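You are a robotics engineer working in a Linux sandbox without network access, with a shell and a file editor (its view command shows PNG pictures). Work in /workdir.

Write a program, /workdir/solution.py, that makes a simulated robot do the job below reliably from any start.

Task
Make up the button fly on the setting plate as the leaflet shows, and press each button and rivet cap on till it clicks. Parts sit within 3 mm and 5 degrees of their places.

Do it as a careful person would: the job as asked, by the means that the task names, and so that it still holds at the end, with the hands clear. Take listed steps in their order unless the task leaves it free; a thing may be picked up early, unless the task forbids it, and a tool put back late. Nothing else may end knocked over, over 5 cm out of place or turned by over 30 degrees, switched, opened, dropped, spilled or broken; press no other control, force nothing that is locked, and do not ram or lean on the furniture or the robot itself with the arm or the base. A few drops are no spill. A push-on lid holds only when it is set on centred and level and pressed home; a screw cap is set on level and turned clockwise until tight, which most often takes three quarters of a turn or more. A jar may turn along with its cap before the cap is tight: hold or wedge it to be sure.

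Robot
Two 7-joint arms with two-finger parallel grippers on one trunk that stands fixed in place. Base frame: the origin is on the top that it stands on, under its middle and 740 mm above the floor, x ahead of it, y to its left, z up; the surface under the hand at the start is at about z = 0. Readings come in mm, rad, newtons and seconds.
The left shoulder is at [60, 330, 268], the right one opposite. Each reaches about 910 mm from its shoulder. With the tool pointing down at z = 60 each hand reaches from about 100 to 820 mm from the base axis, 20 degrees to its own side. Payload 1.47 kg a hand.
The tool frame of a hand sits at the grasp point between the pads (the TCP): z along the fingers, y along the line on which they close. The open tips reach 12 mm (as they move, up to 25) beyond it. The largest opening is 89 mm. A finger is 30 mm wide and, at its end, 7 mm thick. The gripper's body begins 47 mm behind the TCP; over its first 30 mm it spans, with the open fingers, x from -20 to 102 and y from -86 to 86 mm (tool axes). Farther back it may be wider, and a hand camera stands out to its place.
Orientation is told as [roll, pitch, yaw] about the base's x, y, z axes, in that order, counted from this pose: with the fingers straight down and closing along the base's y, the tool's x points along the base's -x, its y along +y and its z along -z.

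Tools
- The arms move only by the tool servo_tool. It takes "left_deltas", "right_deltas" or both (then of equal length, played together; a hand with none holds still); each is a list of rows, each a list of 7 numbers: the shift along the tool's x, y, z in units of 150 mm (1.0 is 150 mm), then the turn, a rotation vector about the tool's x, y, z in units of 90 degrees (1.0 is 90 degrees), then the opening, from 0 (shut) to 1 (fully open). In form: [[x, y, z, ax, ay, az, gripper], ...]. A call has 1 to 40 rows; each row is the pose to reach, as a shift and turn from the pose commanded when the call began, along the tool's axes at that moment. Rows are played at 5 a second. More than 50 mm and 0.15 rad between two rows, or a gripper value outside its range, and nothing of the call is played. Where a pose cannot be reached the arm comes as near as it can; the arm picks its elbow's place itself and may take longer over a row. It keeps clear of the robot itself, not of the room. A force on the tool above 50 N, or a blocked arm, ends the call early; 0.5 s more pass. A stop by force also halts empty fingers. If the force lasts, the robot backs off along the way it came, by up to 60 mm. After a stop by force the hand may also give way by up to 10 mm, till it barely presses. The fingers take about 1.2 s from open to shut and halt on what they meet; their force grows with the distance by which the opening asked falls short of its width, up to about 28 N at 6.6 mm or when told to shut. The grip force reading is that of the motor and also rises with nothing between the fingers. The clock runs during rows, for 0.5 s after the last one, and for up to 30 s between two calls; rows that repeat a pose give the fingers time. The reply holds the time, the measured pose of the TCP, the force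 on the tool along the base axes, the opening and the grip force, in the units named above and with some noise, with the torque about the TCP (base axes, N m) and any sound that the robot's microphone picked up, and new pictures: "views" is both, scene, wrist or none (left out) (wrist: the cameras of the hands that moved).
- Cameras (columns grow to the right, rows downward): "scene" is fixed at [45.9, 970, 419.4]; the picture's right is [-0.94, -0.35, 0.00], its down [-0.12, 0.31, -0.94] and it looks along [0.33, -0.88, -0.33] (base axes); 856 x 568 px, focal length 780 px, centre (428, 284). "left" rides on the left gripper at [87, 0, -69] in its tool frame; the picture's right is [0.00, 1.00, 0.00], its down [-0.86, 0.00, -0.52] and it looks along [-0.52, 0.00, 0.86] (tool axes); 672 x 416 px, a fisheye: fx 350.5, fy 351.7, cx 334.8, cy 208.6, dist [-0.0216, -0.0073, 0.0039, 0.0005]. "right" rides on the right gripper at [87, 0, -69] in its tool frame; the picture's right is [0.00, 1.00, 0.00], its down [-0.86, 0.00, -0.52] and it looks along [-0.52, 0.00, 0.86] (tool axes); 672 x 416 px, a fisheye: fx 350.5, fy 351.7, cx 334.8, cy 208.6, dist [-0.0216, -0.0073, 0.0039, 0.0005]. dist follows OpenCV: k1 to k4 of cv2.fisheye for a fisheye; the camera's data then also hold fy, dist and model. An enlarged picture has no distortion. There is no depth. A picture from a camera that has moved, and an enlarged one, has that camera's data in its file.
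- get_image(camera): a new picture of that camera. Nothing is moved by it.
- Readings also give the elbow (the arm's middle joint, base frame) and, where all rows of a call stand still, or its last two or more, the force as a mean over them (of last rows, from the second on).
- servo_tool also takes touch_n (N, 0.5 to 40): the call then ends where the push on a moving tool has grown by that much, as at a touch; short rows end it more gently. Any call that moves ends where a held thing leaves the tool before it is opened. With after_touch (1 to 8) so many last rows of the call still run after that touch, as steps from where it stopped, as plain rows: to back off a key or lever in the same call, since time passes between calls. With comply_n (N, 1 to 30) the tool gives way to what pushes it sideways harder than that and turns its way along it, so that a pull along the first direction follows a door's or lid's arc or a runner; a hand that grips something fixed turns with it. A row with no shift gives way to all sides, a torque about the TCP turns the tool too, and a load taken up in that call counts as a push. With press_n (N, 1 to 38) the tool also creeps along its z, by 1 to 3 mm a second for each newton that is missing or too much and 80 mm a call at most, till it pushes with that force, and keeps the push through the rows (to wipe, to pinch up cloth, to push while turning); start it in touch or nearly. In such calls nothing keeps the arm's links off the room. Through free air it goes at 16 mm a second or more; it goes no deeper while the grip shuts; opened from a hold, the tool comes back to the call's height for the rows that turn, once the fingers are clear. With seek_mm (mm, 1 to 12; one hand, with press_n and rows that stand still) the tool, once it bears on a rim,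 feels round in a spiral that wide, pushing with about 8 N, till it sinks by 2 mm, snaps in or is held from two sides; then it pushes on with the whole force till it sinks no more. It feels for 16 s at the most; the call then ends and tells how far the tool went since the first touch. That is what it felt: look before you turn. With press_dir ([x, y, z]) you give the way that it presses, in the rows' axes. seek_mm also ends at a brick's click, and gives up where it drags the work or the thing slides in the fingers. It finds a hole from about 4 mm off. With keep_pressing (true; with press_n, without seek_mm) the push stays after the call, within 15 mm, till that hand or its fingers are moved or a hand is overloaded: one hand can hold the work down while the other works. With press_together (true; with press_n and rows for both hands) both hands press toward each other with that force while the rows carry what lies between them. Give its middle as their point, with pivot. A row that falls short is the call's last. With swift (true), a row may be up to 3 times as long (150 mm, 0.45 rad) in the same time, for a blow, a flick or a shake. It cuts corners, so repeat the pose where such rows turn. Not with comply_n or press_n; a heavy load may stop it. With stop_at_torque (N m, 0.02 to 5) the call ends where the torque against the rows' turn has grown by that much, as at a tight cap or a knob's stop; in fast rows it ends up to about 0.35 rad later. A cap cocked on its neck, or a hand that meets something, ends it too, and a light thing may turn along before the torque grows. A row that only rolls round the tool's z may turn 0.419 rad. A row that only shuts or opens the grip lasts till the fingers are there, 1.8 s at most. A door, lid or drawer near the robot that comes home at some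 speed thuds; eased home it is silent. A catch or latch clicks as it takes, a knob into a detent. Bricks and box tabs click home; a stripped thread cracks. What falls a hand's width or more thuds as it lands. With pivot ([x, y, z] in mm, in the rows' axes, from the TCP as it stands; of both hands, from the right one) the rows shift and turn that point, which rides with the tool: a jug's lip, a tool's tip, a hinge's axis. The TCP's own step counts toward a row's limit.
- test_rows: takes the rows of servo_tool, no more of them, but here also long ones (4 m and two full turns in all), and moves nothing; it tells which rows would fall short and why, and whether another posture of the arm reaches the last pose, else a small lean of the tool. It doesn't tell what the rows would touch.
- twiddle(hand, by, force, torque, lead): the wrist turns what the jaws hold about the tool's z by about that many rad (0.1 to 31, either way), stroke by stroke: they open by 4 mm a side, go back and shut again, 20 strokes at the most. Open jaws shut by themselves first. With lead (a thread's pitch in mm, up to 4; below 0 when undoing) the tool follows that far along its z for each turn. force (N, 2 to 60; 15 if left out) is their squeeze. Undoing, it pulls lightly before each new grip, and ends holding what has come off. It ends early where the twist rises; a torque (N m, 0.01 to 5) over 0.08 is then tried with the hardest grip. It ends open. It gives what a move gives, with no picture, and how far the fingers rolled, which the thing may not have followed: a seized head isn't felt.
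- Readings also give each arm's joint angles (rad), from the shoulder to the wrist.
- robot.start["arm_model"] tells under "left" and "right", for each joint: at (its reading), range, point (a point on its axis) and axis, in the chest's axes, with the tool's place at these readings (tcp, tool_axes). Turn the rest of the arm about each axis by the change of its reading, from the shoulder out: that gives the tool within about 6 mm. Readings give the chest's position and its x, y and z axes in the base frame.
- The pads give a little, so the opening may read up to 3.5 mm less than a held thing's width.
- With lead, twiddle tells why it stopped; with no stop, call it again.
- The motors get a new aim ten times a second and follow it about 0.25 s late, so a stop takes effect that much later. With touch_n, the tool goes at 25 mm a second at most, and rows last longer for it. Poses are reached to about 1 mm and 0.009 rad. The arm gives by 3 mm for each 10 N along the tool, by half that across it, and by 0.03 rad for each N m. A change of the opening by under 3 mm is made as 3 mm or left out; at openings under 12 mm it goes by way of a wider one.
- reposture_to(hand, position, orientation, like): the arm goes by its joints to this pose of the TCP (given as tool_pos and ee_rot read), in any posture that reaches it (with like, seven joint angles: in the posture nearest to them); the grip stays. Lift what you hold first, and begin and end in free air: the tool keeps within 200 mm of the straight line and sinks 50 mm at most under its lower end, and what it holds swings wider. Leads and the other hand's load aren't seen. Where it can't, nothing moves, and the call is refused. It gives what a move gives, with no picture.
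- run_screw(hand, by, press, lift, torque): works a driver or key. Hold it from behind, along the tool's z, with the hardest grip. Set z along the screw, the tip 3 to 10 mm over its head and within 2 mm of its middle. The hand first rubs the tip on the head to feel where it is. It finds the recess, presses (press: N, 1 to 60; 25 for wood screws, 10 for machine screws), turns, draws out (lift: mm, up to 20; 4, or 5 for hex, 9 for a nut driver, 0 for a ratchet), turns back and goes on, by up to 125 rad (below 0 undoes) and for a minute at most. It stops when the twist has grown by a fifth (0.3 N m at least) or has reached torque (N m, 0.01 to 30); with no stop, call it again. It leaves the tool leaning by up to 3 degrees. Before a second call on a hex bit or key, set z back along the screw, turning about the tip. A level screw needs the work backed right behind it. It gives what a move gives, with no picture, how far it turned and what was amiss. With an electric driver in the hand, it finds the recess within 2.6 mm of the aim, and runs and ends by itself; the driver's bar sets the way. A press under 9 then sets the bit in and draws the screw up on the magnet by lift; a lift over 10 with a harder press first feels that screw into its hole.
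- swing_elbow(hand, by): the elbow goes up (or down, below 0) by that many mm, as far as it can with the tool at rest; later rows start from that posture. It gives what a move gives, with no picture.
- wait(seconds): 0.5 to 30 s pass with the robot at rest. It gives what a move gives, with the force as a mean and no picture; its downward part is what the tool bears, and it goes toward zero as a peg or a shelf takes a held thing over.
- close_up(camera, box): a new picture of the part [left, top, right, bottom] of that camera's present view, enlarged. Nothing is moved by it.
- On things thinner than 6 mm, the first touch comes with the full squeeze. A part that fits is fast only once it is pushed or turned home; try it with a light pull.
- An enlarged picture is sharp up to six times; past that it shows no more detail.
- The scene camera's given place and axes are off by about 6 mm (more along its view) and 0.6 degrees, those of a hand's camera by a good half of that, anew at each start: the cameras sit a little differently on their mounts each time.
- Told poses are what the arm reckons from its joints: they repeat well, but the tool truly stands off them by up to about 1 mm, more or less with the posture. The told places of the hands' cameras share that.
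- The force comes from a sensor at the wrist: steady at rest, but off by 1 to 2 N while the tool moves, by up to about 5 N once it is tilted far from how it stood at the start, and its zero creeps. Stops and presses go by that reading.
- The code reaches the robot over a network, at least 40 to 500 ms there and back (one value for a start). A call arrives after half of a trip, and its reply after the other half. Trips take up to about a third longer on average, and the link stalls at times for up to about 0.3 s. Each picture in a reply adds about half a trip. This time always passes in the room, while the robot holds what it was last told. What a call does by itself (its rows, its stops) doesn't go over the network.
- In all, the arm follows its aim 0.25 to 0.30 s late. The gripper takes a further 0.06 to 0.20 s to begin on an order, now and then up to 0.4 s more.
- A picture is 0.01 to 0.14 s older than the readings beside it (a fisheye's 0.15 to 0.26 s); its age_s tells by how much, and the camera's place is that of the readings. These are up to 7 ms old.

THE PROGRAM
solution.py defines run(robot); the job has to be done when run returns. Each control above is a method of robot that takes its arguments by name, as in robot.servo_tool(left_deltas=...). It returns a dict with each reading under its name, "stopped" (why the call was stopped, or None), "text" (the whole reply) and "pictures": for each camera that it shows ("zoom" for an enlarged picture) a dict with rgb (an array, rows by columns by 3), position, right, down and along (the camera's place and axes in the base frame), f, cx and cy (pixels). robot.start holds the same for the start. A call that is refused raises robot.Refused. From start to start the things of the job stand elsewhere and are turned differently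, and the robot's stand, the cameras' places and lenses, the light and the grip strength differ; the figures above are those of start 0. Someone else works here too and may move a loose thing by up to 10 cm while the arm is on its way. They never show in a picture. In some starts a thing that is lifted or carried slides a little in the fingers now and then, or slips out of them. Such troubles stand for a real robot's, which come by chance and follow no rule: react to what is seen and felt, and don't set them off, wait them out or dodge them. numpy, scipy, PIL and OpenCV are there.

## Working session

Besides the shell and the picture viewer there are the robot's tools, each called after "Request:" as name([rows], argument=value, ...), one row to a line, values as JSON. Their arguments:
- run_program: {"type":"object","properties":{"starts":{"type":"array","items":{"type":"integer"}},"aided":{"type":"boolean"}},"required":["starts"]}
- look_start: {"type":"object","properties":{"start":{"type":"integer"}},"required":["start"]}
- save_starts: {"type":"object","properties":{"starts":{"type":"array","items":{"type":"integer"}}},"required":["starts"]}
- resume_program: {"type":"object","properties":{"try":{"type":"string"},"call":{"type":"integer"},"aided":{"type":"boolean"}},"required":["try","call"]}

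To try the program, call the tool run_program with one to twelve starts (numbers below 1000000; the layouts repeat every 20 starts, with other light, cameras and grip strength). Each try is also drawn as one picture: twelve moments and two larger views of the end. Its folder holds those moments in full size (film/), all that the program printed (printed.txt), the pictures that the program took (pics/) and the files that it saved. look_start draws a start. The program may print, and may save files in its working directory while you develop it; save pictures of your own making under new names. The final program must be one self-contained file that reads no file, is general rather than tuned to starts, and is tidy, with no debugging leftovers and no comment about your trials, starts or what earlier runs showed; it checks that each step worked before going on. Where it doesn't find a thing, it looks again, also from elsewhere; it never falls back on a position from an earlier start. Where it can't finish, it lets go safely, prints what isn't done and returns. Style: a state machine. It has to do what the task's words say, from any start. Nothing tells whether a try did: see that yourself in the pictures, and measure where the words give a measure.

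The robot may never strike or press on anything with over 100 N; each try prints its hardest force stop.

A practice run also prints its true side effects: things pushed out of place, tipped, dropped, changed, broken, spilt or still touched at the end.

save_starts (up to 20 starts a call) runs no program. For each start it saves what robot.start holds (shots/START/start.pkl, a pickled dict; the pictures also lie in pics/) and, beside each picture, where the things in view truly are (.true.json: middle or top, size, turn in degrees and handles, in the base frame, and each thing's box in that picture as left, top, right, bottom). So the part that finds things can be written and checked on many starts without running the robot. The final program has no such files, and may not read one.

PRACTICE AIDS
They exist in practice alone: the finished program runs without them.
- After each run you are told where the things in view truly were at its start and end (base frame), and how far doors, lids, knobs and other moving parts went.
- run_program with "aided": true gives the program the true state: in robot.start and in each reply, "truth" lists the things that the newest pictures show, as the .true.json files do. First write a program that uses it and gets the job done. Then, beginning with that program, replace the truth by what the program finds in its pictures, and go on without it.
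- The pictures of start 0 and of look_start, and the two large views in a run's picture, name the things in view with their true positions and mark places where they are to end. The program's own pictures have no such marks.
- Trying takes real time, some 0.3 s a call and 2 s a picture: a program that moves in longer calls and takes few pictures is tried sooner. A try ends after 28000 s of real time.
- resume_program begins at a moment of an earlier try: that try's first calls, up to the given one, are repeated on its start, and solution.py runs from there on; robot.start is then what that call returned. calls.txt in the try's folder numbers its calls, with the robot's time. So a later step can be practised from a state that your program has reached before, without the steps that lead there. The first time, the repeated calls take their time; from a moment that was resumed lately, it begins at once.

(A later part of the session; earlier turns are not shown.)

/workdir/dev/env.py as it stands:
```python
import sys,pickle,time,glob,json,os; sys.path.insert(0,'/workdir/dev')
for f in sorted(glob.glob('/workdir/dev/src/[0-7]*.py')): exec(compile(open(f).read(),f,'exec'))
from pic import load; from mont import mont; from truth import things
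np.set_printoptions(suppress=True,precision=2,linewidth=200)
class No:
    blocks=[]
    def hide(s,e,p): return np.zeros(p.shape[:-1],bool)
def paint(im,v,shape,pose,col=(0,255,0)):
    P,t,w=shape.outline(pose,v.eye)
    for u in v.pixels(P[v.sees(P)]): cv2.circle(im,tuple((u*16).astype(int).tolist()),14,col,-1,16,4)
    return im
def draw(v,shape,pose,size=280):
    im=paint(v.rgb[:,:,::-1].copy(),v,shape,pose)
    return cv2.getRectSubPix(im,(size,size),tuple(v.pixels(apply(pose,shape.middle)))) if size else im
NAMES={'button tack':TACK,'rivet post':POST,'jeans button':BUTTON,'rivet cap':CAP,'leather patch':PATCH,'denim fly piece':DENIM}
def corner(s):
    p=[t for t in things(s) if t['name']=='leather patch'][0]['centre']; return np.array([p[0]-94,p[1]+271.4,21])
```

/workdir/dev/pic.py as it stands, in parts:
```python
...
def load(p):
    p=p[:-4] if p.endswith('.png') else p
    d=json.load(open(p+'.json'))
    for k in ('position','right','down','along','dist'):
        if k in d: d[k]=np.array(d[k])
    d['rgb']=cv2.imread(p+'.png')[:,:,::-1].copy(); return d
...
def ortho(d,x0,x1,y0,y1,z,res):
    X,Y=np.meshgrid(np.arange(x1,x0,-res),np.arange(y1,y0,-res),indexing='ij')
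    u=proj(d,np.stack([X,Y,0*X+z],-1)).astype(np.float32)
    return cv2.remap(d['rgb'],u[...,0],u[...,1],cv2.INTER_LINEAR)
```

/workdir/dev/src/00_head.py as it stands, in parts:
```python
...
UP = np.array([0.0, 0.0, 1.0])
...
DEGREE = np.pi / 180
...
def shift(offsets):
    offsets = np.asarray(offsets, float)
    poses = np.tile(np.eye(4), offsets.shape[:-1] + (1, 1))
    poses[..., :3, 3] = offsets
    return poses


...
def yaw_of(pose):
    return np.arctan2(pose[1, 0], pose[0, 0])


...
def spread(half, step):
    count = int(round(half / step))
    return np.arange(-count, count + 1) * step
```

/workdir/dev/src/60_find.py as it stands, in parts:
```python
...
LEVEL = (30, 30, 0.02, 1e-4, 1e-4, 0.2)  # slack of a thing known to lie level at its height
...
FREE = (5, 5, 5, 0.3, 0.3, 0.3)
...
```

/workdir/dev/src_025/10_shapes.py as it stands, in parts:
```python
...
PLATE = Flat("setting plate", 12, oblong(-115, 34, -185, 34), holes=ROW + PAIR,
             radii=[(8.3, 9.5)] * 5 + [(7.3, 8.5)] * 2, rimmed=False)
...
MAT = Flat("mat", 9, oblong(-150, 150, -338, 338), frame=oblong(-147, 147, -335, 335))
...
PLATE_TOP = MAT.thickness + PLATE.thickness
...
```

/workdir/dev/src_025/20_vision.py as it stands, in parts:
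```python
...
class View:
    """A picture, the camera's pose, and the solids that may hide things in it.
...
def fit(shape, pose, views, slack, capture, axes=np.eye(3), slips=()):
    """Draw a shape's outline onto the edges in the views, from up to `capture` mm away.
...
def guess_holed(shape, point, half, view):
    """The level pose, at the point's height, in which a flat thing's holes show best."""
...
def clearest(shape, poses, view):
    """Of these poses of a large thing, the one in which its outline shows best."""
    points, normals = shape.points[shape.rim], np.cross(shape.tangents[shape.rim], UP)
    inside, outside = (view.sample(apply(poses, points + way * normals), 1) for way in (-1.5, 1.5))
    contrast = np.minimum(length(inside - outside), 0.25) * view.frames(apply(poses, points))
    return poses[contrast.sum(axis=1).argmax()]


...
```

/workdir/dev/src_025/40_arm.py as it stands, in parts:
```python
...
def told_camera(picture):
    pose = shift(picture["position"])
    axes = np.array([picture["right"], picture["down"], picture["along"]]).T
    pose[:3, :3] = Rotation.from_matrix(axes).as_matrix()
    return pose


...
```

Request:
run_program(starts=[113,114,115,116,117,118,119,120,121,123,126,129], aided=false)

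```text
start 113: the program ran to its end; ended at 769 s after 422 calls; force stops 0; side effects: none; picture: runs/025_start113/film.png
truly, at the start (base frame, mm): button tack middle [245.0, -5.0, 15.0], turned -90.0 degrees; button tack middle [257.0, -40.0, 15.0], turned -90.0 degrees; button tack middle [225.0, 174.0, 15.0], turned 65.0 degrees; button tack middle [142.0, -110.0, 6.0], turned 144.0 degrees; button tack middle [259.0, -194.0, 3.0], turned -68.0 degrees; rivet post middle [509.0, 146.0, 16.0], turned -57.0 degrees; rivet post middle [432.0, 176.0, 16.0], turned 33.0 degrees; denim fly piece middle [399.0, 373.0, 25.0], turned -90.0 degrees; leather patch middle [460.0, -40.0, 23.0], turned 0.0 degrees; jeans button middle [310.0, 0.0, 14.0], turned -90.0 degrees; jeans button middle [377.0, -179.0, 14.0], turned -130.0 degrees; jeans button middle [211.0, 14.0, 14.0], turned 70.0 degrees; jeans button middle [432.0, -78.0, 14.0], turned -174.0 degrees; jeans button middle [428.0, -162.0, 14.0], turned -90.0 degrees; rivet cap middle [214.0, 52.0, 13.0], turned -52.0 degrees; rivet cap middle [441.0, -125.0, 13.0], turned -127.0 degrees
truly, at the end (base frame, mm): button tack middle [364.0, 193.0, 25.0], turned -79.0 degrees; button tack middle [365.0, 155.0, 25.0], turned -79.0 degrees; button tack middle [365.0, 117.0, 25.0], turned 36.0 degrees; button tack middle [366.0, 79.0, 25.0], turned 34.0 degrees; rivet post middle [320.0, 230.0, 26.0], turned -95.0 degrees; rivet post middle [278.0, 230.0, 26.0], turned 52.0 degrees; denim fly piece middle [320.0, 153.0, 23.0], turned -90.0 degrees; leather patch middle [298.0, 231.0, 26.0], turned 91.0 degrees; jeans button middle [365.0, 231.0, 30.0], turned -40.0 degrees; jeans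 button middle [365.0, 155.0, 30.0], turned -69.0 degrees; jeans button middle [364.0, 193.0, 30.0], turned 90.0 degrees; jeans button middle [365.0, 117.0, 30.0], turned -164.0 degrees; jeans button middle [366.0, 79.0, 30.0], turned -40.0 degrees; rivet cap middle [320.0, 230.0, 32.0], turned -33.0 degrees; rivet cap middle [278.0, 230.0, 32.0], turned -107.0 degrees; small blue jeans middle [398.0, 684.0, 30.0], its own corners (two of the hem, then the upper outer ends) [[392.0, 695.0, 2.0], [315.0, 687.0, 6.0], [296.0, 630.0, 16.0], [393.0, 743.0, 61.0]], the middle of its top edge [402.0, 672.0, 37.0], 22% lying open
The button fly is made up.

start 114: the program ran to its end; ended at 800 s after 419 calls; force stops 0; side effects: none; picture: runs/025_start114/film.png
truly, at the start (base frame, mm): button tack middle [195.0, -55.0, 15.0], turned -90.0 degrees; button tack middle [207.0, -90.0, 15.0], turned -90.0 degrees; button tack middle [175.0, 100.0, 15.0], turned 146.0 degrees; button tack middle [211.0, -238.0, 6.0], turned 29.0 degrees; button tack middle [169.0, -181.0, 15.0], turned 115.0 degrees; rivet post middle [389.0, -2.0, 16.0], turned 25.0 degrees; rivet post middle [410.0, 84.0, 16.0], turned -16.0 degrees; denim fly piece middle [350.0, 323.0, 25.0], turned -90.0 degrees; leather patch middle [410.0, -90.0, 23.0], turned 0.0 degrees; jeans button middle [260.0, -50.0, 14.0], turned -90.0 degrees; jeans button middle [383.0, -238.0, 6.0], turned -52.0 degrees; jeans button middle [153.0, -42.0, 7.0], turned 72.0 degrees; jeans button middle [267.0, -129.0, 14.0], turned -54.0 degrees; jeans button middle [246.0, -242.0, 5.0], turned -177.0 degrees; rivet cap middle [333.0, -224.0, 13.0], turned 147.0 degrees; rivet cap middle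 [352.0, -180.0, 13.0], turned 158.0 degrees
truly, at the end (base frame, mm): button tack middle [315.0, 104.0, 25.0], turned -38.0 degrees; button tack middle [314.0, 142.0, 25.0], turned -80.0 degrees; button tack middle [315.0, 28.0, 25.0], turned 138.0 degrees; button tack middle [314.0, 66.0, 25.0], turned 59.0 degrees; button tack middle [315.0, 181.0, 25.0], turned 116.0 degrees; rivet post middle [270.0, 180.0, 26.0], turned 80.0 degrees; rivet post middle [228.0, 180.0, 26.0], turned -6.0 degrees; denim fly piece middle [269.0, 103.0, 23.0], turned -90.0 degrees; leather patch middle [248.0, 180.0, 26.0], turned -90.0 degrees; jeans button middle [315.0, 181.0, 30.0], turned -171.0 degrees; jeans button middle [314.0, 66.0, 30.0], turned 10.0 degrees; jeans button middle [315.0, 28.0, 30.0], turned -19.0 degrees; jeans button middle [314.0, 142.0, 30.0], turned 26.0 degrees; jeans button middle [315.0, 104.0, 30.0], turned 144.0 degrees; rivet cap middle [228.0, 180.0, 32.0], turned 147.0 degrees; rivet cap middle [270.0, 180.0, 32.0], turned -143.0 degrees
The button fly is made up.

start 115: the program ran to its end; ended at 1041 s after 572 calls; force stops 0; side effects: none; picture: runs/025_start115/film.png
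truly, at the start (base frame, mm): button tack middle [245.0, -55.0, 15.0], turned -90.0 degrees; button tack middle [257.0, -90.0, 15.0], turned -90.0 degrees; button tack middle [224.0, 27.0, 15.0], turned -111.0 degrees; button tack middle [278.0, -238.0, 8.0], turned -25.0 degrees; button tack middle [104.0, -178.0, 6.0], turned 13.0 degrees; rivet post middle [474.0, 37.0, 16.0], turned -13.0 degrees; rivet post middle [481.0, 162.0, 16.0], turned -175.0 degrees; denim fly piece middle [400.0, 323.0, 25.0], turned -90.0 degrees; leather patch middle [460.0, -90.0, 23.0], turned 0.0 degrees; jeans button middle [310.0, -50.0, 14.0], turned -90.0 degrees; jeans button middle [216.0, -104.0, 14.0], turned -76.0 degrees; jeans button middle [502.0, -135.0, 14.0], turned -51.0 degrees; jeans button middle [400.0, -197.0, 14.0], turned 94.0 degrees; jeans button middle [315.0, -238.0, 6.0], turned -141.0 degrees; rivet cap middle [422.0, -129.0, 13.0], turned -52.0 degrees; rivet cap middle [357.0, -215.0, 13.0], turned -161.0 degrees
truly, at the end (base frame, mm): button tack middle [364.0, 142.0, 25.0], turned -33.0 degrees; button tack middle [364.0, 180.0, 25.0], turned -18.0 degrees; button tack middle [365.0, 66.0, 25.0], turned -70.0 degrees; button tack middle [365.0, 28.0, 25.0], turned 15.0 degrees; button tack middle [364.0, 104.0, 25.0], turned -26.0 degrees; rivet post middle [320.0, 180.0, 26.0], turned 29.0 degrees; rivet post middle [277.0, 181.0, 26.0], turned -154.0 degrees; denim fly piece middle [319.0, 103.0, 23.0], turned -90.0 degrees; leather patch middle [298.0, 180.0, 26.0], turned 89.0 degrees; jeans button middle [364.0, 180.0, 30.0], turned -70.0 degrees; jeans button middle [364.0, 142.0, 30.0], turned 4.0 degrees; jeans button middle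 [365.0, 66.0, 30.0], turned 19.0 degrees; jeans button middle [364.0, 104.0, 30.0], turned 174.0 degrees; jeans button middle [365.0, 28.0, 30.0], turned 173.0 degrees; rivet cap middle [320.0, 180.0, 32.0], turned -61.0 degrees; rivet cap middle [277.0, 181.0, 32.0], turned -102.0 degrees
pick: stopped in row 6 (left hand): the held thing left the tool; the commanded pose is now the measured one
pick: stopped in row 7 (left hand): the held thing left the tool; the commanded pose is now the measured one
pick: stopped in row 6 (left hand): the held thing left the tool; the commanded pose is now the measured one
The button fly is made up.

start 116: the program ran to its end; ended at 874 s after 507 calls; force stops 0; side effects: none; picture: runs/025_start116/film.png
truly, at the start (base frame, mm): button tack middle [245.0, -55.0, 15.0], turned -90.0 degrees; button tack middle [257.0, -90.0, 15.0], turned -90.0 degrees; button tack middle [353.0, -67.0, 15.0], turned -98.0 degrees; button tack middle [290.0, -272.0, 6.0], turned 83.0 degrees; button tack middle [178.0, -328.0, 6.0], turned 50.0 degrees; rivet post middle [411.0, -90.0, 16.0], turned 96.0 degrees; rivet post middle [509.0, -37.0, 16.0], turned 29.0 degrees; denim fly piece middle [399.0, 323.0, 25.0], turned -90.0 degrees; leather patch middle [460.0, -90.0, 23.0], turned 0.0 degrees; jeans button middle [310.0, -50.0, 14.0], turned -90.0 degrees; jeans button middle [368.0, -186.0, 14.0], turned -70.0 degrees; jeans button middle [359.0, -132.0, 14.0], turned 171.0 degrees; jeans button middle [488.0, -129.0, 14.0], turned -61.0 degrees; jeans button middle [472.0, -183.0, 14.0], turned 7.0 degrees; rivet cap middle [398.0, -234.0, 6.0], turned 0.0 degrees; rivet cap middle [423.0, -154.0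, 13.0], turned -132.0 degrees
truly, at the end (base frame, mm): button tack middle [364.0, 142.0, 25.0], turned -131.0 degrees; button tack middle [365.0, 104.0, 25.0], turned -131.0 degrees; button tack middle [364.0, 181.0, 25.0], turned -123.0 degrees; button tack middle [365.0, 67.0, 25.0], turned 61.0 degrees; button tack middle [365.0, 28.0, 25.0], turned 60.0 degrees; rivet post middle [319.0, 180.0, 26.0], turned 164.0 degrees; rivet post middle [277.0, 180.0, 26.0], turned 101.0 degrees; denim fly piece middle [320.0, 103.0, 23.0], turned -90.0 degrees; leather patch middle [299.0, 180.0, 26.0], turned 90.0 degrees; jeans button middle [364.0, 181.0, 30.0], turned -85.0 degrees; jeans button middle [365.0, 104.0, 30.0], turned 0.0 degrees; jeans button middle [364.0, 142.0, 30.0], turned -118.0 degrees; jeans button middle [365.0, 67.0, 30.0], turned -102.0 degrees; jeans button middle [365.0, 28.0, 30.0], turned -32.0 degrees; rivet cap middle [277.0, 180.0, 32.0], turned 76.0 degrees; rivet cap middle [319.0, 180.0, 32.0], turned -82.0 degrees
The button fly is made up.

start 117: the program ran to its end; ended at 789 s after 438 calls; force stops 0; side effects: none; picture: runs/025_start117/film.png
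truly, at the start (base frame, mm): button tack middle [195.0, -5.0, 15.0], turned -90.0 degrees; button tack middle [207.0, -40.0, 15.0], turned -90.0 degrees; button tack middle [153.0, -16.0, 6.0], turned -62.0 degrees; button tack middle [150.0, -101.0, 6.0], turned 137.0 degrees; button tack middle [235.0, -120.0, 15.0], turned -70.0 degrees; rivet post middle [433.0, 61.0, 16.0], turned 167.0 degrees; rivet post middle [381.0, 69.0, 16.0], turned -55.0 degrees; denim fly piece middle [349.0, 373.0, 25.0], turned -90.0 degrees; leather patch middle [410.0, -40.0, 23.0], turned 0.0 degrees; jeans button middle [260.0, 0.0, 14.0], turned -90.0 degrees; jeans button middle [164.0, 169.0, 14.0], turned 105.0 degrees; jeans button middle [443.0, -101.0, 14.0], turned -111.0 degrees; jeans button middle [354.0, -194.0, 5.0], turned 58.0 degrees; jeans button middle [393.0, -139.0, 14.0], turned 150.0 degrees; rivet cap middle [149.0, 24.0, 4.0], turned -54.0 degrees; rivet cap middle [310.0, -105.0, 13.0], turned 31.0 degrees
truly, at the end (base frame, mm): button tack middle [314.0, 192.0, 25.0], turned -52.0 degrees; button tack middle [315.0, 154.0, 25.0], turned -60.0 degrees; button tack middle [314.0, 79.0, 25.0], turned -33.0 degrees; button tack middle [315.0, 116.0, 25.0], turned -165.0 degrees; button tack middle [315.0, 230.0, 25.0], turned -78.0 degrees; rivet post middle [270.0, 230.0, 26.0], turned 167.0 degrees; rivet post middle [228.0, 230.0, 26.0], turned -54.0 degrees; denim fly piece middle [269.0, 153.0, 23.0], turned -90.0 degrees; leather patch middle [250.0, 230.0, 26.0], turned -90.0 degrees; jeans button middle [315.0, 154.0, 30.0], turned -40.0 degrees; jeans button middle [315.0, 230.0, 30.0], turned 6.0 degrees; jeans button middle [314.0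, 192.0, 30.0], turned -42.0 degrees; jeans button middle [314.0, 79.0, 30.0], turned 118.0 degrees; jeans button middle [315.0, 116.0, 30.0], turned -150.0 degrees; rivet cap middle [228.0, 230.0, 33.0], turned -32.0 degrees; rivet cap middle [270.0, 230.0, 32.0], turned 81.0 degrees
approach: the rivet post is no longer where it was
The button fly is made up.

start 118: the program ran to its end; ended at 1277 s after 697 calls; force stops 0; side effects: none; picture: runs/025_start118/film.png
truly, at the start (base frame, mm): button tack middle [245.0, -55.0, 15.0], turned -90.0 degrees; button tack middle [257.0, -90.0, 15.0], turned -90.0 degrees; button tack middle [413.0, -189.0, 15.0], turned 170.0 degrees; button tack middle [219.0, -141.0, 15.0], turned -19.0 degrees; button tack middle [193.0, -298.0, 6.0], turned -119.0 degrees; rivet post middle [443.0, 197.0, 16.0], turned -2.0 degrees; rivet post middle [458.0, 102.0, 16.0], turned -44.0 degrees; denim fly piece middle [400.0, 323.0, 25.0], turned -90.0 degrees; leather patch middle [460.0, -90.0, 23.0], turned 0.0 degrees; jeans button middle [310.0, -50.0, 14.0], turned -90.0 degrees; jeans button middle [355.0, -58.0, 14.0], turned 73.0 degrees; jeans button middle [297.0, -241.0, 5.0], turned 128.0 degrees; jeans button middle [198.0, -73.0, 5.0], turned 88.0 degrees; jeans button middle [260.0, -131.0, 14.0], turned 104.0 degrees; rivet cap middle [494.0, -161.0, 13.0], turned -121.0 degrees; rivet cap middle [514.0, -115.0, 6.0], turned 91.0 degrees
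truly, at the end (base frame, mm): rivet post middle [278.0, 180.0, 26.0], turned -45.0 degrees; denim fly piece middle [320.0, 103.0, 23.0], turned -90.0 degrees; leather patch middle [300.0, 180.0, 26.0], turned 90.0 degrees; jeans button middle [365.0, 104.0, 30.0], turned -42.0 degrees; jeans button middle [365.0, 180.0, 30.0], turned 92.0 degrees; jeans button middle [365.0, 28.0, 30.0], turned 88.0 degrees; jeans button middle [365.0, 66.0, 30.0], turned 119.0 degrees; jeans button middle [366.0, 141.0, 30.0], turned 163.0 degrees; rivet cap middle [320.0, 180.0, 32.0], turned -61.0 degrees; rivet cap middle [278.0, 180.0, 32.0], turned 70.0 degrees; small blue jeans middle [407.0, 636.0, 27.0], its own corners (two of the hem, then the upper outer ends) [[392.0, 645.0, 2.0], [316.0, 637.0, 6.0], [315.0, 551.0, 18.0], [436.0, 705.0, 68.0]], the middle of its top edge [408.0, 623.0, 36.0], 24% lying open
choose: no tack has been found
study: the tack is no longer where it was
pick: the fingers read 0.0 mm on the button
The button fly is made up.

start 119: the program ran to its end; ended at 1780 s after 923 calls; force stops 0; side effects: none; picture: runs/025_start119/film.png
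truly, at the start (base frame, mm): button tack middle [195.0, -5.0, 15.0], turned -90.0 degrees; button tack middle [207.0, -40.0, 15.0], turned -90.0 degrees; button tack middle [148.0, -65.0, 6.0], turned -26.0 degrees; button tack middle [66.0, -102.0, 6.0], turned -69.0 degrees; button tack middle [134.0, -132.0, 6.0], turned -75.0 degrees; rivet post middle [451.0, 177.0, 16.0], turned 4.0 degrees; rivet post middle [326.0, 19.0, 16.0], turned 119.0 degrees; denim fly piece middle [350.0, 373.0, 25.0], turned -90.0 degrees; leather patch middle [410.0, -40.0, 23.0], turned 0.0 degrees; jeans button middle [260.0, 0.0, 14.0], turned -90.0 degrees; jeans button middle [396.0, -192.0, 7.0], turned 10.0 degrees; jeans button middle [435.0, -135.0, 14.0], turned 136.0 degrees; jeans button middle [545.0, -114.0, 5.0], turned 69.0 degrees; jeans button middle [379.0, -85.0, 14.0], turned 167.0 degrees; rivet cap middle [325.0, -140.0, 13.0], turned 85.0 degrees; rivet cap middle [272.0, -158.0, 13.0], turned -9.0 degrees
truly, at the end (base frame, mm): button tack middle [315.0, 192.0, 25.0], turned -51.0 degrees; button tack middle [315.0, 230.0, 25.0], turned -68.0 degrees; button tack middle [315.0, 116.0, 25.0], turned 139.0 degrees; button tack middle [315.0, 78.0, 25.0], turned -33.0 degrees; button tack middle [315.0, 154.0, 25.0], turned -65.0 degrees; rivet post middle [228.0, 230.0, 26.0], turned 131.0 degrees; rivet post middle [270.0, 230.0, 26.0], turned 98.0 degrees; denim fly piece middle [270.0, 153.0, 23.0], turned -90.0 degrees; leather patch middle [249.0, 230.0, 26.0], turned -90.0 degrees; jeans button middle [315.0, 116.0, 30.0], turned -50.0 degrees; jeans button middle [315.0, 78.0, 30.0], turned 127.0 degrees; jeans button middle [315.0, 154.0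, 30.0], turned -154.0 degrees; jeans button middle [315.0, 192.0, 30.0], turned 110.0 degrees; jeans button middle [315.0, 230.0, 30.0], turned 126.0 degrees; rivet cap middle [270.0, 230.0, 32.0], turned 154.0 degrees; rivet cap middle [228.0, 230.0, 32.0], turned -68.0 degrees
carry: stopped (left hand): the held thing left the tool; the commanded pose is now the measured one
carry: stopped (right hand): the held thing left the tool; the commanded pose is now the measured one
shove: the fingers met something beside the rivet post
carry: stopped (left hand): the held thing left the tool; the commanded pose is now the measured one
approach: the denim is no longer where it was
The button fly is made up.

start 120: the program ran to its end; ended at 378 s after 308 calls; force stops 0; side effects: none; picture: runs/025_start120/film.png
truly, at the start (base frame, mm): button tack middle [195.0, -5.0, 15.0], turned -90.0 degrees; button tack middle [207.0, -40.0, 15.0], turned -90.0 degrees; button tack middle [175.0, 51.0, 15.0], turned 143.0 degrees; button tack middle [160.0, -254.0, 6.0], turned -168.0 degrees; button tack middle [118.0, -88.0, 6.0], turned -116.0 degrees; rivet post middle [442.0, 215.0, 16.0], turned -3.0 degrees; rivet post middle [410.0, 66.0, 16.0], turned 9.0 degrees; denim fly piece middle [350.0, 373.0, 25.0], turned -90.0 degrees; leather patch middle [410.0, -40.0, 23.0], turned 0.0 degrees; jeans button middle [260.0, 0.0, 14.0], turned -90.0 degrees; jeans button middle [296.0, -165.0, 14.0], turned -21.0 degrees; jeans button middle [286.0, -44.0, 14.0], turned -25.0 degrees; jeans button middle [368.0, -146.0, 14.0], turned -168.0 degrees; jeans button middle [334.0, -89.0, 14.0], turned -128.0 degrees; rivet cap middle [172.0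, 108.0, 13.0], turned 133.0 degrees; rivet cap middle [174.0, -35.0, 13.0], turned 4.0 degrees
truly, at the end (base frame, mm): button tack middle [195.0, -5.0, 15.0], turned -90.0 degrees; button tack middle [207.0, -40.0, 15.0], turned -90.0 degrees; button tack middle [175.0, 51.0, 15.0], turned 143.0 degrees; button tack middle [160.0, -254.0, 6.0], turned -168.0 degrees; button tack middle [118.0, -88.0, 6.0], turned -116.0 degrees; rivet post middle [442.0, 215.0, 16.0], turned -3.0 degrees; rivet post middle [410.0, 66.0, 16.0], turned 9.0 degrees; denim fly piece middle [350.0, 373.0, 25.0], turned -90.0 degrees; leather patch middle [410.0, -40.0, 23.0], turned 0.0 degrees; jeans button middle [260.0, 0.0, 14.0], turned -90.0 degrees; jeans button middle [296.0, -165.0, 14.0], turned -21.0 degrees; jeans button middle [286.0, -44.0, 14.0], turned -25.0 degrees; jeans button middle [368.0, -146.0, 14.0], turned -168.0 degrees; jeans button middle [334.0, -89.0, 14.0], turned -128.0 degrees; rivet cap middle [172.0, 108.0, 13.0], turned 133.0 degrees; rivet cap middle [174.0, -35.0, 13.0], turned 4.0 degrees
survey: the setting plate is not to be seen
survey: the setting plate is not to be seen
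survey: the setting plate is not to be seen
survey: the setting plate is not to be seen
survey: the setting plate is not to be seen
survey: the setting plate is not to be seen
survey: the setting plate is not to be seen
survey: the setting plate is not to be seen
survey: the setting plate is not to be seen
survey: the setting plate is not to be seen
survey: the setting plate is not to be seen
survey: the setting plate is not to be seen
survey: the setting plate is not to be seen
survey: the setting plate is not to be seen
Not fitted: 5 x tack, 2 x rivet post, 1 x denim, 1 x leather patch, 5 x button, 2 x rivet cap

start 121: the program ran to its end; ended at 903 s after 417 calls; force stops 0; side effects: none; picture: runs/025_start121/film.png
truly, at the start (base frame, mm): button tack middle [245.0, -55.0, 15.0], turned -90.0 degrees; button tack middle [257.0, -90.0, 15.0], turned -90.0 degrees; button tack middle [508.0, -137.0, 15.0], turned 1.0 degrees; button tack middle [275.0, -261.0, 6.0], turned 11.0 degrees; button tack middle [252.0, -228.0, 15.0], turned -134.0 degrees; rivet post middle [405.0, -35.0, 16.0], turned -56.0 degrees; rivet post middle [498.0, -7.0, 16.0], turned -24.0 degrees; denim fly piece middle [399.0, 323.0, 25.0], turned -90.0 degrees; leather patch middle [460.0, -90.0, 23.0], turned 0.0 degrees; jeans button middle [310.0, -50.0, 14.0], turned -90.0 degrees; jeans button middle [325.0, -88.0, 14.0], turned -90.0 degrees; jeans button middle [351.0, -135.0, 14.0], turned 104.0 degrees; jeans button middle [213.0, 29.0, 14.0], turned -95.0 degrees; jeans button middle [310.0, -228.0, 14.0], turned -114.0 degrees; rivet cap middle [473.0, -242.0, 4.0], turned -116.0 degrees; rivet cap middle [390.0, -243.0, 4.0], turned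 91.0 degrees
truly, at the end (base frame, mm): button tack middle [366.0, 142.0, 25.0], turned -80.0 degrees; button tack middle [365.0, 104.0, 25.0], turned -78.0 degrees; button tack middle [364.0, 29.0, 25.0], turned 2.0 degrees; button tack middle [364.0, 67.0, 25.0], turned -9.0 degrees; button tack middle [364.0, 181.0, 25.0], turned -148.0 degrees; rivet post middle [278.0, 180.0, 26.0], turned -24.0 degrees; denim fly piece middle [319.0, 103.0, 23.0], turned -90.0 degrees; leather patch middle [299.0, 181.0, 26.0], turned 90.0 degrees; jeans button middle [364.0, 181.0, 30.0], turned -61.0 degrees; jeans button middle [365.0, 104.0, 30.0], turned -50.0 degrees; jeans button middle [364.0, 67.0, 30.0], turned 153.0 degrees; jeans button middle [366.0, 142.0, 30.0], turned -86.0 degrees; jeans button middle [364.0, 29.0, 30.0], turned -64.0 degrees; rivet cap middle [278.0, 180.0, 32.0], turned -44.0 degrees; rivet cap middle [320.0, 181.0, 32.0], turned 151.0 degrees; small blue jeans middle [399.0, 634.0, 30.0], its own corners (two of the hem, then the upper outer ends) [[392.0, 645.0, 2.0], [315.0, 637.0, 6.0], [296.0, 580.0, 16.0], [393.0, 693.0, 61.0]], the middle of its top edge [402.0, 622.0, 37.0], 22% lying open
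The button fly is made up.

start 123: the program ran to its end; ended at 819 s after 420 calls; force stops 0; side effects: none; picture: runs/025_start123/film.png
truly, at the start (base frame, mm): button tack middle [195.0, -55.0, 15.0], turned -90.0 degrees; button tack middle [207.0, -90.0, 15.0], turned -90.0 degrees; button tack middle [327.0, -147.0, 15.0], turned -96.0 degrees; button tack middle [91.0, -191.0, 6.0], turned 144.0 degrees; button tack middle [216.0, -198.0, 15.0], turned -105.0 degrees; rivet post middle [381.0, 98.0, 16.0], turned 129.0 degrees; rivet post middle [433.0, -2.0, 16.0], turned 14.0 degrees; denim fly piece middle [350.0, 323.0, 25.0], turned -90.0 degrees; leather patch middle [410.0, -90.0, 23.0], turned 0.0 degrees; jeans button middle [260.0, -50.0, 14.0], turned -90.0 degrees; jeans button middle [437.0, -151.0, 14.0], turned 28.0 degrees; jeans button middle [175.0, -94.0, 14.0], turned 165.0 degrees; jeans button middle [269.0, -125.0, 14.0], turned -170.0 degrees; jeans button middle [413.0, -217.0, 14.0], turned 44.0 degrees; rivet cap middle [297.0, -93.0, 13.0], turned 48.0 degrees; rivet cap middle [365.0, -137.0, 13.0], turned 143.0 degrees
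truly, at the end (base frame, mm): button tack middle [315.0, 104.0, 25.0], turned -63.0 degrees; button tack middle [315.0, 142.0, 25.0], turned -79.0 degrees; button tack middle [315.0, 66.0, 25.0], turned -117.0 degrees; button tack middle [314.0, 28.0, 25.0], turned -128.0 degrees; button tack middle [316.0, 180.0, 25.0], turned -115.0 degrees; rivet post middle [270.0, 180.0, 26.0], turned 108.0 degrees; rivet post middle [227.0, 181.0, 26.0], turned 13.0 degrees; denim fly piece middle [270.0, 103.0, 23.0], turned -90.0 degrees; leather patch middle [249.0, 180.0, 26.0], turned -89.0 degrees; jeans button middle [316.0, 180.0, 30.0], turned -152.0 degrees; jeans button middle [315.0, 142.0, 30.0], turned 97.0 degrees; jeans button middle [314.0, 28.0, 30.0], turned -135.0 degrees; jeans button middle [315.0, 66.0, 30.0], turned -110.0 degrees; jeans button middle [315.0, 104.0, 30.0], turned 154.0 degrees; rivet cap middle [227.0, 181.0, 32.0], turned 79.0 degrees; rivet cap middle [270.0, 180.0, 32.0], turned 173.0 degrees
The button fly is made up.

start 126: the program ran to its end; ended at 1237 s after 695 calls; force stops 0; side effects: none; picture: runs/025_start126/film.png
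truly, at the start (base frame, mm): button tack middle [195.0, -5.0, 15.0], turned -90.0 degrees; button tack middle [207.0, -40.0, 15.0], turned -90.0 degrees; button tack middle [269.0, -174.0, 15.0], turned 10.0 degrees; button tack middle [69.0, -154.0, 6.0], turned 130.0 degrees; button tack middle [123.0, -160.0, 6.0], turned 92.0 degrees; rivet post middle [458.0, 195.0, 16.0], turned 109.0 degrees; rivet post middle [474.0, 13.0, 3.0], turned -103.0 degrees; denim fly piece middle [350.0, 373.0, 25.0], turned -90.0 degrees; leather patch middle [410.0, -40.0, 23.0], turned 0.0 degrees; jeans button middle [260.0, 0.0, 14.0], turned -90.0 degrees; jeans button middle [353.0, -68.0, 14.0], turned 52.0 degrees; jeans button middle [372.0, -111.0, 14.0], turned -98.0 degrees; jeans button middle [424.0, -129.0, 14.0], turned 79.0 degrees; jeans button middle [452.0, -87.0, 14.0], turned -135.0 degrees; rivet cap middle [152.0, -68.0, 4.0], turned -105.0 degrees; rivet cap middle [385.0, -184.0, 6.0], turned -180.0 degrees
truly, at the end (base frame, mm): rivet post middle [228.0, 230.0, 26.0], turned -117.0 degrees; denim fly piece middle [270.0, 153.0, 23.0], turned -90.0 degrees; leather patch middle [249.0, 230.0, 26.0], turned 90.0 degrees; jeans button middle [315.0, 117.0, 30.0], turned -61.0 degrees; jeans button middle [315.0, 230.0, 30.0], turned -8.0 degrees; jeans button middle [315.0, 78.0, 30.0], turned -47.0 degrees; jeans button middle [315.0, 154.0, 30.0], turned 148.0 degrees; jeans button middle [315.0, 192.0, 30.0], turned -65.0 degrees; rivet cap middle [228.0, 230.0, 32.0], turned 176.0 degrees; rivet cap middle [270.0, 231.0, 32.0], turned -46.0 degrees; small blue jeans middle [349.0, 684.0, 30.0], its own corners (two of the hem, then the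 upper outer ends) [[342.0, 695.0, 2.0], [266.0, 687.0, 6.0], [246.0, 630.0, 16.0], [343.0, 743.0, 61.0]], the middle of its top edge [352.0, 671.0, 37.0], 22% lying open
pick: stopped in row 6 (left hand): the held thing left the tool; the commanded pose is now the measured one
pick: stopped in row 6 (left hand): the held thing left the tool; the commanded pose is now the measured one
pick: the tack has left the fingers
inspect: stopped (left hand): the held thing left the tool; the commanded pose is now the measured one
pick: the fingers met something beside the rivet cap
pick: the fingers met something beside the rivet cap
The button fly is made up.

start 129: the program ran to its end; ended at 769 s after 457 calls; force stops 0; side effects: none; picture: runs/025_start129/film.png
truly, at the start (base frame, mm): button tack middle [245.0, -55.0, 15.0], turned -90.0 degrees; button tack middle [257.0, -90.0, 15.0], turned -90.0 degrees; button tack middle [469.0, -197.0, 15.0], turned -6.0 degrees; button tack middle [281.0, -265.0, 6.0], turned 58.0 degrees; button tack middle [174.0, -182.0, 6.0], turned -147.0 degrees; rivet post middle [521.0, 217.0, 7.0], turned -114.0 degrees; rivet post middle [472.0, 0.0, 16.0], turned 42.0 degrees; denim fly piece middle [399.0, 323.0, 25.0], turned -90.0 degrees; leather patch middle [460.0, -90.0, 23.0], turned 0.0 degrees; jeans button middle [310.0, -50.0, 14.0], turned -90.0 degrees; jeans button middle [370.0, -165.0, 14.0], turned -151.0 degrees; jeans button middle [376.0, -225.0, 14.0], turned -52.0 degrees; jeans button middle [199.0, -79.0, 7.0], turned 48.0 degrees; jeans button middle [302.0, -148.0, 14.0], turned -119.0 degrees; rivet cap middle [349.0, -26.0, 13.0], turned -168.0 degrees; rivet cap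 middle [479.0, -142.0, 13.0], turned 28.0 degrees
truly, at the end (base frame, mm): rivet post middle [278.0, 180.0, 26.0], turned -146.0 degrees; denim fly piece middle [319.0, 103.0, 23.0], turned -90.0 degrees; leather patch middle [299.0, 180.0, 26.0], turned 90.0 degrees; jeans button middle [364.0, 180.0, 30.0], turned -59.0 degrees; jeans button middle [365.0, 104.0, 30.0], turned -101.0 degrees; jeans button middle [365.0, 66.0, 30.0], turned -53.0 degrees; jeans button middle [365.0, 29.0, 30.0], turned 117.0 degrees; jeans button middle [364.0, 142.0, 30.0], turned -59.0 degrees; rivet cap middle [320.0, 180.0, 32.0], turned -178.0 degrees; rivet cap middle [278.0, 180.0, 32.0], turned 69.0 degrees; small blue jeans middle [399.0, 634.0, 30.0], its own corners (two of the hem, then the upper outer ends) [[392.0, 645.0, 2.0], [315.0, 637.0, 6.0], [296.0, 580.0, 16.0], [393.0, 693.0, 61.0]], the middle of its top edge [402.0, 622.0, 37.0], 22% lying open
pick: the fingers read 0.0 mm on the tack
pick: the fingers met something beside the rivet cap
The button fly is made up.
```

```bash
cd /workdir; ls runs/025_start120/pics | head -14; ls runs/025_start118/film; python - <<'E'
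import cv2,glob,numpy as np
f=sorted(glob.glob('/workdir/runs/025_start120/pics/*right.png'))[1:4]
a=np.hstack([cv2.resize(cv2.imread(x),(520,322)) for x in f])
g=sorted(glob.glob('/workdir/runs/025_start118/film/*'))
b=np.hstack([cv2.resize(cv2.imread(x),(520,345)) for x in (sorted(glob.glob('/workdir/runs/025_start115/film/*'))[0],g[0],g[11])])
cv2.imwrite('/workdir/dev/m1.png',np.vstack([a,b]))
E
grep -n "def guess_holed" -A32 dev/src/20_vision.py
```

```text
000_left.json
000_left.png
000_right.json
000_right.png
000_scene.json
000_scene.png
008_right.json
008_right.png
011_right.json
011_right.png
015_right.json
015_right.png
018_right.json
018_right.png
00_0s.png
01_35s.png
02_82s.png
03_129s.png
04_204s.png
05_291s.png
06_458s.png
07_625s.png
08_777s.png
09_922s.png
10_1137s.png
11_1277s.png
207:def guess_holed(shape, point, half, view):
208-    """The level pose, at the point's height, in which a flat thing's holes show best."""
209-    step = 0.7
210-    points = point + grid(spread(half, step), spread(half, step))
211-    field = view.edge_field(points)
212-    spokes = grid(spread(12, step), spread(12, step)) @ (1, 1j, 0)
213-    ring = sum(np.exp(-((abs(spokes) - radius) / step) ** 2) for radius in shape.radii[0])
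214-    kernel = (-np.exp(2j * np.angle(spokes)) * ring / ring.sum()).astype(np.complex64)
215-    match = cv2.filter2D(field.real, -1, kernel.real) + cv2.filter2D(field.imag, -1, kernel.imag)
216-    peaks = match == cv2.dilate(match, np.ones((15, 15)))
217-    centres = points[peaks][np.argsort(-match[peaks])[:12]]
218-    poses = (shift(centres)[:, None, None] @ turn("z", full_turn(360))[:, None]
219-             @ shift(-shape.holes)).reshape(-1, 4, 4)
220-    cells = np.rint((apply(poses, shape.holes) - points[0, 0])[..., :2] / step).astype(int)
221-    cells = np.clip(cells, 0, len(points) - 1)
222-    lenient = match + cv2.dilate(match, np.ones((7, 7)))
223-    return poses[lenient[cells[..., 0], cells[..., 1]].sum(axis=1).argmax()]
224-
225-
226-def clearest(shape, poses, view):
227-    """Of these poses of a large thing, the one in which its outline shows best."""
228-    points, normals = shape.points[shape.rim], np.cross(shape.tangents[shape.rim], UP)
229-    inside, outside = (view.sample(apply(poses, points + way * normals), 1) for way in (-1.5, 1.5))
230-    contrast = np.minimum(length(inside - outside), 0.25) * view.frames(apply(poses, points))
231-    return poses[contrast.sum(axis=1).argmax()]
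232-
233-
234-def line_kernel(angle, size):
235-    kernel = np.zeros((size, size), np.uint8)
236-    reach = np.rint(size // 2 * np.array([np.cos(angle), np.sin(angle)])).astype(int)
237-    return cv2.line(kernel, (size // 2 - reach).tolist(), (size // 2 + reach).tolist(), 1)
238-
239-
```

View /workdir/dev/m1.png

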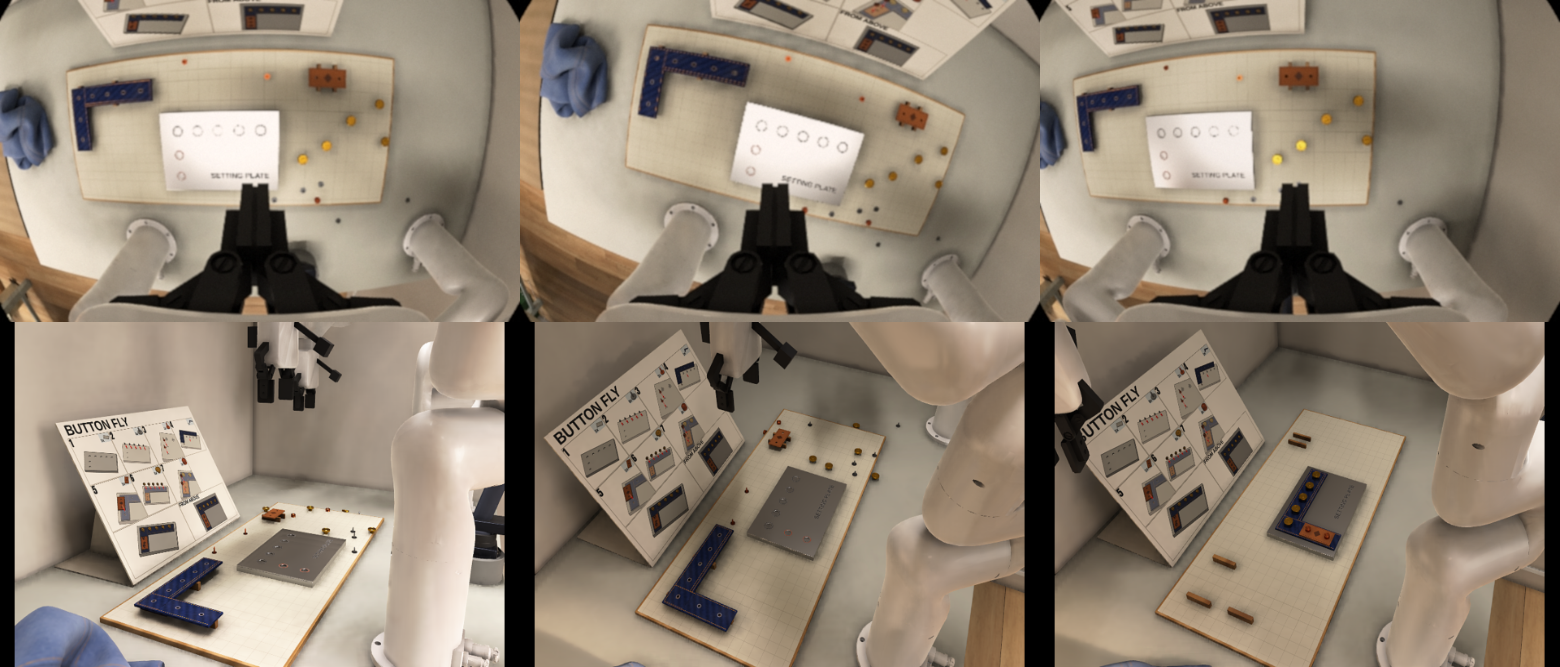

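```bash
cd /workdir/dev; cat pic.py; sed -n 1,150p src/20_vision.py
```

```text
import json,cv2,numpy as np
def load(p):
    p=p[:-4] if p.endswith('.png') else p
    d=json.load(open(p+'.json'))
    for k in ('position','right','down','along','dist'):
        if k in d: d[k]=np.array(d[k])
    d['rgb']=cv2.imread(p+'.png')[:,:,::-1].copy(); return d
def proj(d,P):
    v=(np.asarray(P,float)-d['position'])@np.array([d['right'],d['down'],d['along']]).T
    if d.get('model')=='fisheye':
        r=np.hypot(v[...,0],v[...,1])+1e-9; t=np.arctan2(r,v[...,2]); k=d['dist']
        s=t*(1+k[0]*t**2+k[1]*t**4+k[2]*t**6+k[3]*t**8)/r
    else: s=1/v[...,2]
    return np.stack([d['cx']+d['f']*s*v[...,0],d['cy']+d.get('fy',d['f'])*s*v[...,1]],-1)
def ortho(d,x0,x1,y0,y1,z,res):
    X,Y=np.meshgrid(np.arange(x1,x0,-res),np.arange(y1,y0,-res),indexing='ij')
    u=proj(d,np.stack([X,Y,0*X+z],-1)).astype(np.float32)
    return cv2.remap(d['rgb'],u[...,0],u[...,1],cv2.INTER_LINEAR)
# --------------------------------------------------------------------------------------------
# Seeing
# --------------------------------------------------------------------------------------------

def pixels_of(lens, rays):
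    """Where rays in a camera's own axes (right, down, along) show in its picture."""
    if lens.get("model") == "fisheye":
        off_axis = length(rays[..., :2]) + 1e-9
        angle = np.arctan2(off_axis, rays[..., 2])
        scale = angle * np.polyval(np.append(1, lens["dist"])[::-1], angle ** 2) / off_axis
    else:
        scale = 1 / np.maximum(rays[..., 2], 1e-3)
    focal = (lens["f"], lens.get("fy") or lens["f"])
    return rays[..., :2] * scale[..., None] * focal + (lens["cx"], lens["cy"])


class View:
    """A picture, the camera's pose, and the solids that may hide things in it.

    Colours are kept as logarithms (brightness, red over green, green over blue), so that
    differences between them do not depend on the light.
    """

    def __init__(self, picture, camera, screens):
        self.lens = {key: picture.get(key) for key in ("model", "dist", "f", "fy", "cx", "cy")}
        self.camera, self.eye, self.screens = camera, camera[:3, 3], screens
        red, green, blue = np.log(np.asarray(picture["rgb"], np.float32) + 14).transpose(2, 0, 1)
        self.colours = np.dstack([(red + green + blue) / 3, red - green, green - blue])

    def pixels(self, points):
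        return pixels_of(self.lens, apply(inverse(self.camera), points))

    def grain(self, point):
        """The size of a pixel at this point."""
        return length(point - self.eye) / self.lens["f"]

    def at_height(self, point, height):
        """Where the line of sight to a point passes this height."""
        return point + (self.eye - point) * (height - point[2]) / (self.eye - point)[2]

    def frames(self, points, margin=2):
        """Whether the points fall in the picture, short of a fisheye's dark corners."""
        pixels = self.pixels(points)
        size = np.array(self.colours.shape[1::-1])
        return (((pixels >= margin) & (pixels < size - margin)).all(axis=-1)
                & (unit(points - self.eye) @ self.camera[:3, 2] > 0.55))

    def sees(self, points, margin=2):
        return self.frames(points, margin) & ~self.screens.hide(self.eye, points)

    def sample(self, points, blur):
        """The colours at a two-dimensional array of points, blurred by so many pixels."""
        pixels = self.pixels(points).astype(np.float32)
        size = np.array(self.colours.shape[1::-1])
        low = np.clip(pixels.min(axis=(0, 1)) - 3 * blur - 1, 0, size - 2).astype(int)
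        high = np.clip(pixels.max(axis=(0, 1)) + 3 * blur + 2, low + 2, size).astype(int)
        crop = cv2.GaussianBlur(self.colours[low[1]:high[1], low[0]:high[0]], (0, 0), blur)
        return cv2.remap(crop, pixels - low.astype(np.float32), None, cv2.INTER_LINEAR,
                         borderMode=cv2.BORDER_REPLICATE)

    def erase(self, points, margin):
        """Paint over the thing that these points span with the colour of its surroundings."""
        outside = np.ones(self.colours.shape[:2], np.uint8)
        cv2.fillConvexPoly(outside, cv2.convexHull(np.int32(self.pixels(points) + 0.5)), 0)
        apart = cv2.distanceTransform(outside, cv2.DIST_L2, 3) * self.grain(points[0])
        self.colours[apart < margin] = np.median(self.colours[abs(apart - margin - 5) < 5], axis=0)

    def edge_field(self, points):
        """On a square grid of points: how clear an edge is (0 to 1) and, as the complex
        number's angle, twice the angle at which it runs."""
        middle = points.mean(axis=(0, 1))
        stride = length(points[1, 0] - points[0, 0]) / self.grain(middle)
        first, second = np.gradient(self.sample(points, max(0.6, stride / 2)), axis=(0, 1))
        energy = (first ** 2 + second ** 2).sum(axis=2) + (0.03 * min(1, stride)) ** 2
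        return (-((first + 1j * second) ** 2).sum(axis=2) / energy).astype(np.complex64)

    def edge_gaps(self, points, normals, window):
        """How far along its normal each point is from an edge nearby that runs the same way,
        and how sure that is."""
        grain = self.grain(points.mean(axis=0))
        blur = max(0.7, 0.07 / grain, window / grain / 6)
        step = blur * grain * 0.7
        offsets = spread(3 * window + 2 * step, step)
        lines = points[:, None] + offsets[:, None] * normals[:, None]
        aside = 1.5 * step * unit(np.cross(normals, points - self.eye))[:, None]
        left, right = np.split(self.sample(np.vstack([lines + aside, lines - aside]), blur), 2)
        colours = (left + right) / 2
        slope = length(colours[:, 2:] - colours[:, :-2])
        before, here, after = slope[:, :-2], slope[:, 1:-1], slope[:, 2:]
        bend = np.minimum(before - 2 * here + after, -1e-6)
        gaps = offsets[2:-2] + step * np.clip((before - after) / (2 * bend), -1, 1)
        askew = length(left - right)[:, 2:-2] / (here + 1e-6)
        peaks = (here > before) & (here >= after)
        near = np.exp(-0.5 * (gaps / window) ** 2 - 2 * askew ** 2) * peaks
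        votes = (near * here) ** 2
        gap = (votes * gaps).sum(axis=1) / (votes.sum(axis=1) + 1e-12)
        faint = 0.012 + 2 * np.quantile(slope, 0.25)
        return gap, (near * here ** 2 / (here ** 2 + min(faint, 0.04) ** 2)).max(axis=1)


class Match:
    """A fitted pose, the share of the outline found in the last view, and the weight of all
    the outline that was found less that of the outline that was missed."""

    def __init__(self, shape, pose, share, evidence):
        self.shape, self.pose, self.share, self.evidence = shape, pose, share, evidence
        self.middle = apply(pose, shape.middle)


def fit(shape, pose, views, slack, capture, axes=np.eye(3), slips=()):
    """Draw a shape's outline onto the edges in the views, from up to `capture` mm away.

    slack: how far the pose may be off along and about each of the axes;
    slips: how each earlier view shows it shifted against the last one, which gives the pose.
    """
    errors = np.append(np.zeros(6), slips)
    prior = np.diag(np.append(slack, np.ones(len(errors) - 6)) ** -2.0)
    for window in np.append(np.geomspace(capture, 0.2, 7), [0.2] * 3):
        pivot = apply(pose, shape.middle)
        matrix, vector, evidence = prior.copy(), -prior @ errors, 0.0
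        for k, view in enumerate(views):
            own = slice(6 + 3 * k, 9 + 3 * k)
            offset = np.zeros(3) if k == len(views) - 1 else errors[own]
            points, tangents, weights = shape.outline(pose, view.eye)
            seen = view.sees(points + offset)
            if seen.sum() < 6:
                share = 0.0
                continue
            points, weights = points[seen], weights[seen]
            normals = unit(np.cross(points - view.eye, tangents[seen]))
            width = max(window, view.grain(pivot))
            gaps, trust = view.edge_gaps(points + offset, normals, width)
            rows = np.zeros((len(points), len(errors)))
            rows[:, :3], rows[:, 3:6] = normals @ axes, np.cross(points - pivot, normals) @ axes
            if k < len(views) - 1:
                rows[:, own] = normals
            weighted = rows.T * (weights * trust / width ** 2)
            matrix += weighted @ rows
            vector += weighted @ gaps
            share = weights @ trust / weights.sum()
            evidence += weights @ (trust - 0.4) / len(views)
        change = np.linalg.solve(matrix, vector)
        errors += change
        pose = nudged(pose, axes @ change[:3], axes @ change[3:6], pivot)
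    return Match(shape, pose, share, evidence)


def stoutest(matches):
    return max(matches, key=lambda match: match.evidence)
```

```bash
cd /workdir/dev; cat > t_120.py <<'E'
exec(open('/workdir/dev/env.py').read())
for f in sorted(glob.glob('/workdir/runs/025_start120/pics/*right.png'))[1:8]:
    d=json.load(open(f[:-4]+'.json')); d['rgb']=cv2.imread(f)[:,:,::-1].copy()
    view=View(d,told_camera(d),No())
    below = view.eye + view.camera[:3, 2] * (PLATE_TOP - view.eye[2]) / view.camera[2, 2] / 2
    below[2] = PLATE_TOP
    g=guess_holed(PLATE, below, 300, view); plate = fit(PLATE, g, [view], LEVEL, 2)
    pose = plate.pose @ shift(PLATE.middle - PLATE.thickness * UP)
    for axis in np.eye(3)[[0, 1, 0]]:
        pose = clearest(MAT, pose @ shift(np.outer(spread(90, 1), axis)), view)
    mat = fit(MAT, pose, [view], LEVEL, 1.5)
    print(f[-13:],view.eye.round(),plate.pose[:3,3].round(),'%.0f plate %.2f free %.2f'%(yaw_of(plate.pose)/DEGREE,plate.share,fit(PLATE,g,[view],FREE,2).share),mat.pose[:3,3].round(),'mat %.2f free %.2f'%(mat.share,fit(MAT,pose,[view],FREE,1.5).share))
E
python t_120.py
```

```text
008_right.png [402.  80. 482.] [319. 229.  21.] -0 plate 0.35 free 0.38 [305. 167.   9.] mat 0.28 free 0.31
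011_right.png [398. 222. 482.] [318. 233.  21.] 1 plate 0.36 free 0.36 [307. 134.   9.] mat 0.27 free 0.31
015_right.png [402. -40. 482.] [317. 225.  21.] 0 plate 0.38 free 0.39 [305. 164.   9.] mat 0.30 free 0.33
018_right.png [383.  80. 373.] [317. 228.  21.] -0 plate 0.40 free 0.48 [303. 170.   9.] mat 0.27 free 0.28
022_right.png [383. 200. 374.] [317. 232.  21.] 0 plate 0.49 free 0.58 [304. 172.   9.] mat 0.28 free 0.28
026_right.png [380. -55. 374.] [317. 223.  21.] -0 plate 0.41 free 0.48 [304. 166.   9.] mat 0.27 free 0.28
034_right.png [402.  80. 482.] [319. 228.  21.] -0 plate 0.33 free 0.34 [305. 167.   9.] mat 0.29 free 0.31
```

```bash
cd /workdir/dev; cat >> t_120.py <<'E'
    if '008' in f:
        from pic import ortho
        ims=[]
        for ff in (f, sorted(glob.glob('/workdir/runs/025_start117/pics/*right.png'))[1]):
            im=cv2.cvtColor(ortho(load(ff),110,510,-240,560,9,0.55),cv2.COLOR_RGB2BGR)
            for x,y,_ in MAT.corners+(309,157,0): cv2.drawMarker(im,(int((560-y)/.55),int((510-x)/.55)),(255,0,255),0,20,1)
            ims.append(im)
        cv2.imwrite('m1.png',cv2.resize(np.vstack(ims),None,fx=.75,fy=.75,interpolation=cv2.INTER_AREA))
E
python t_120.py >/dev/null
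```

```text
(no output)
```

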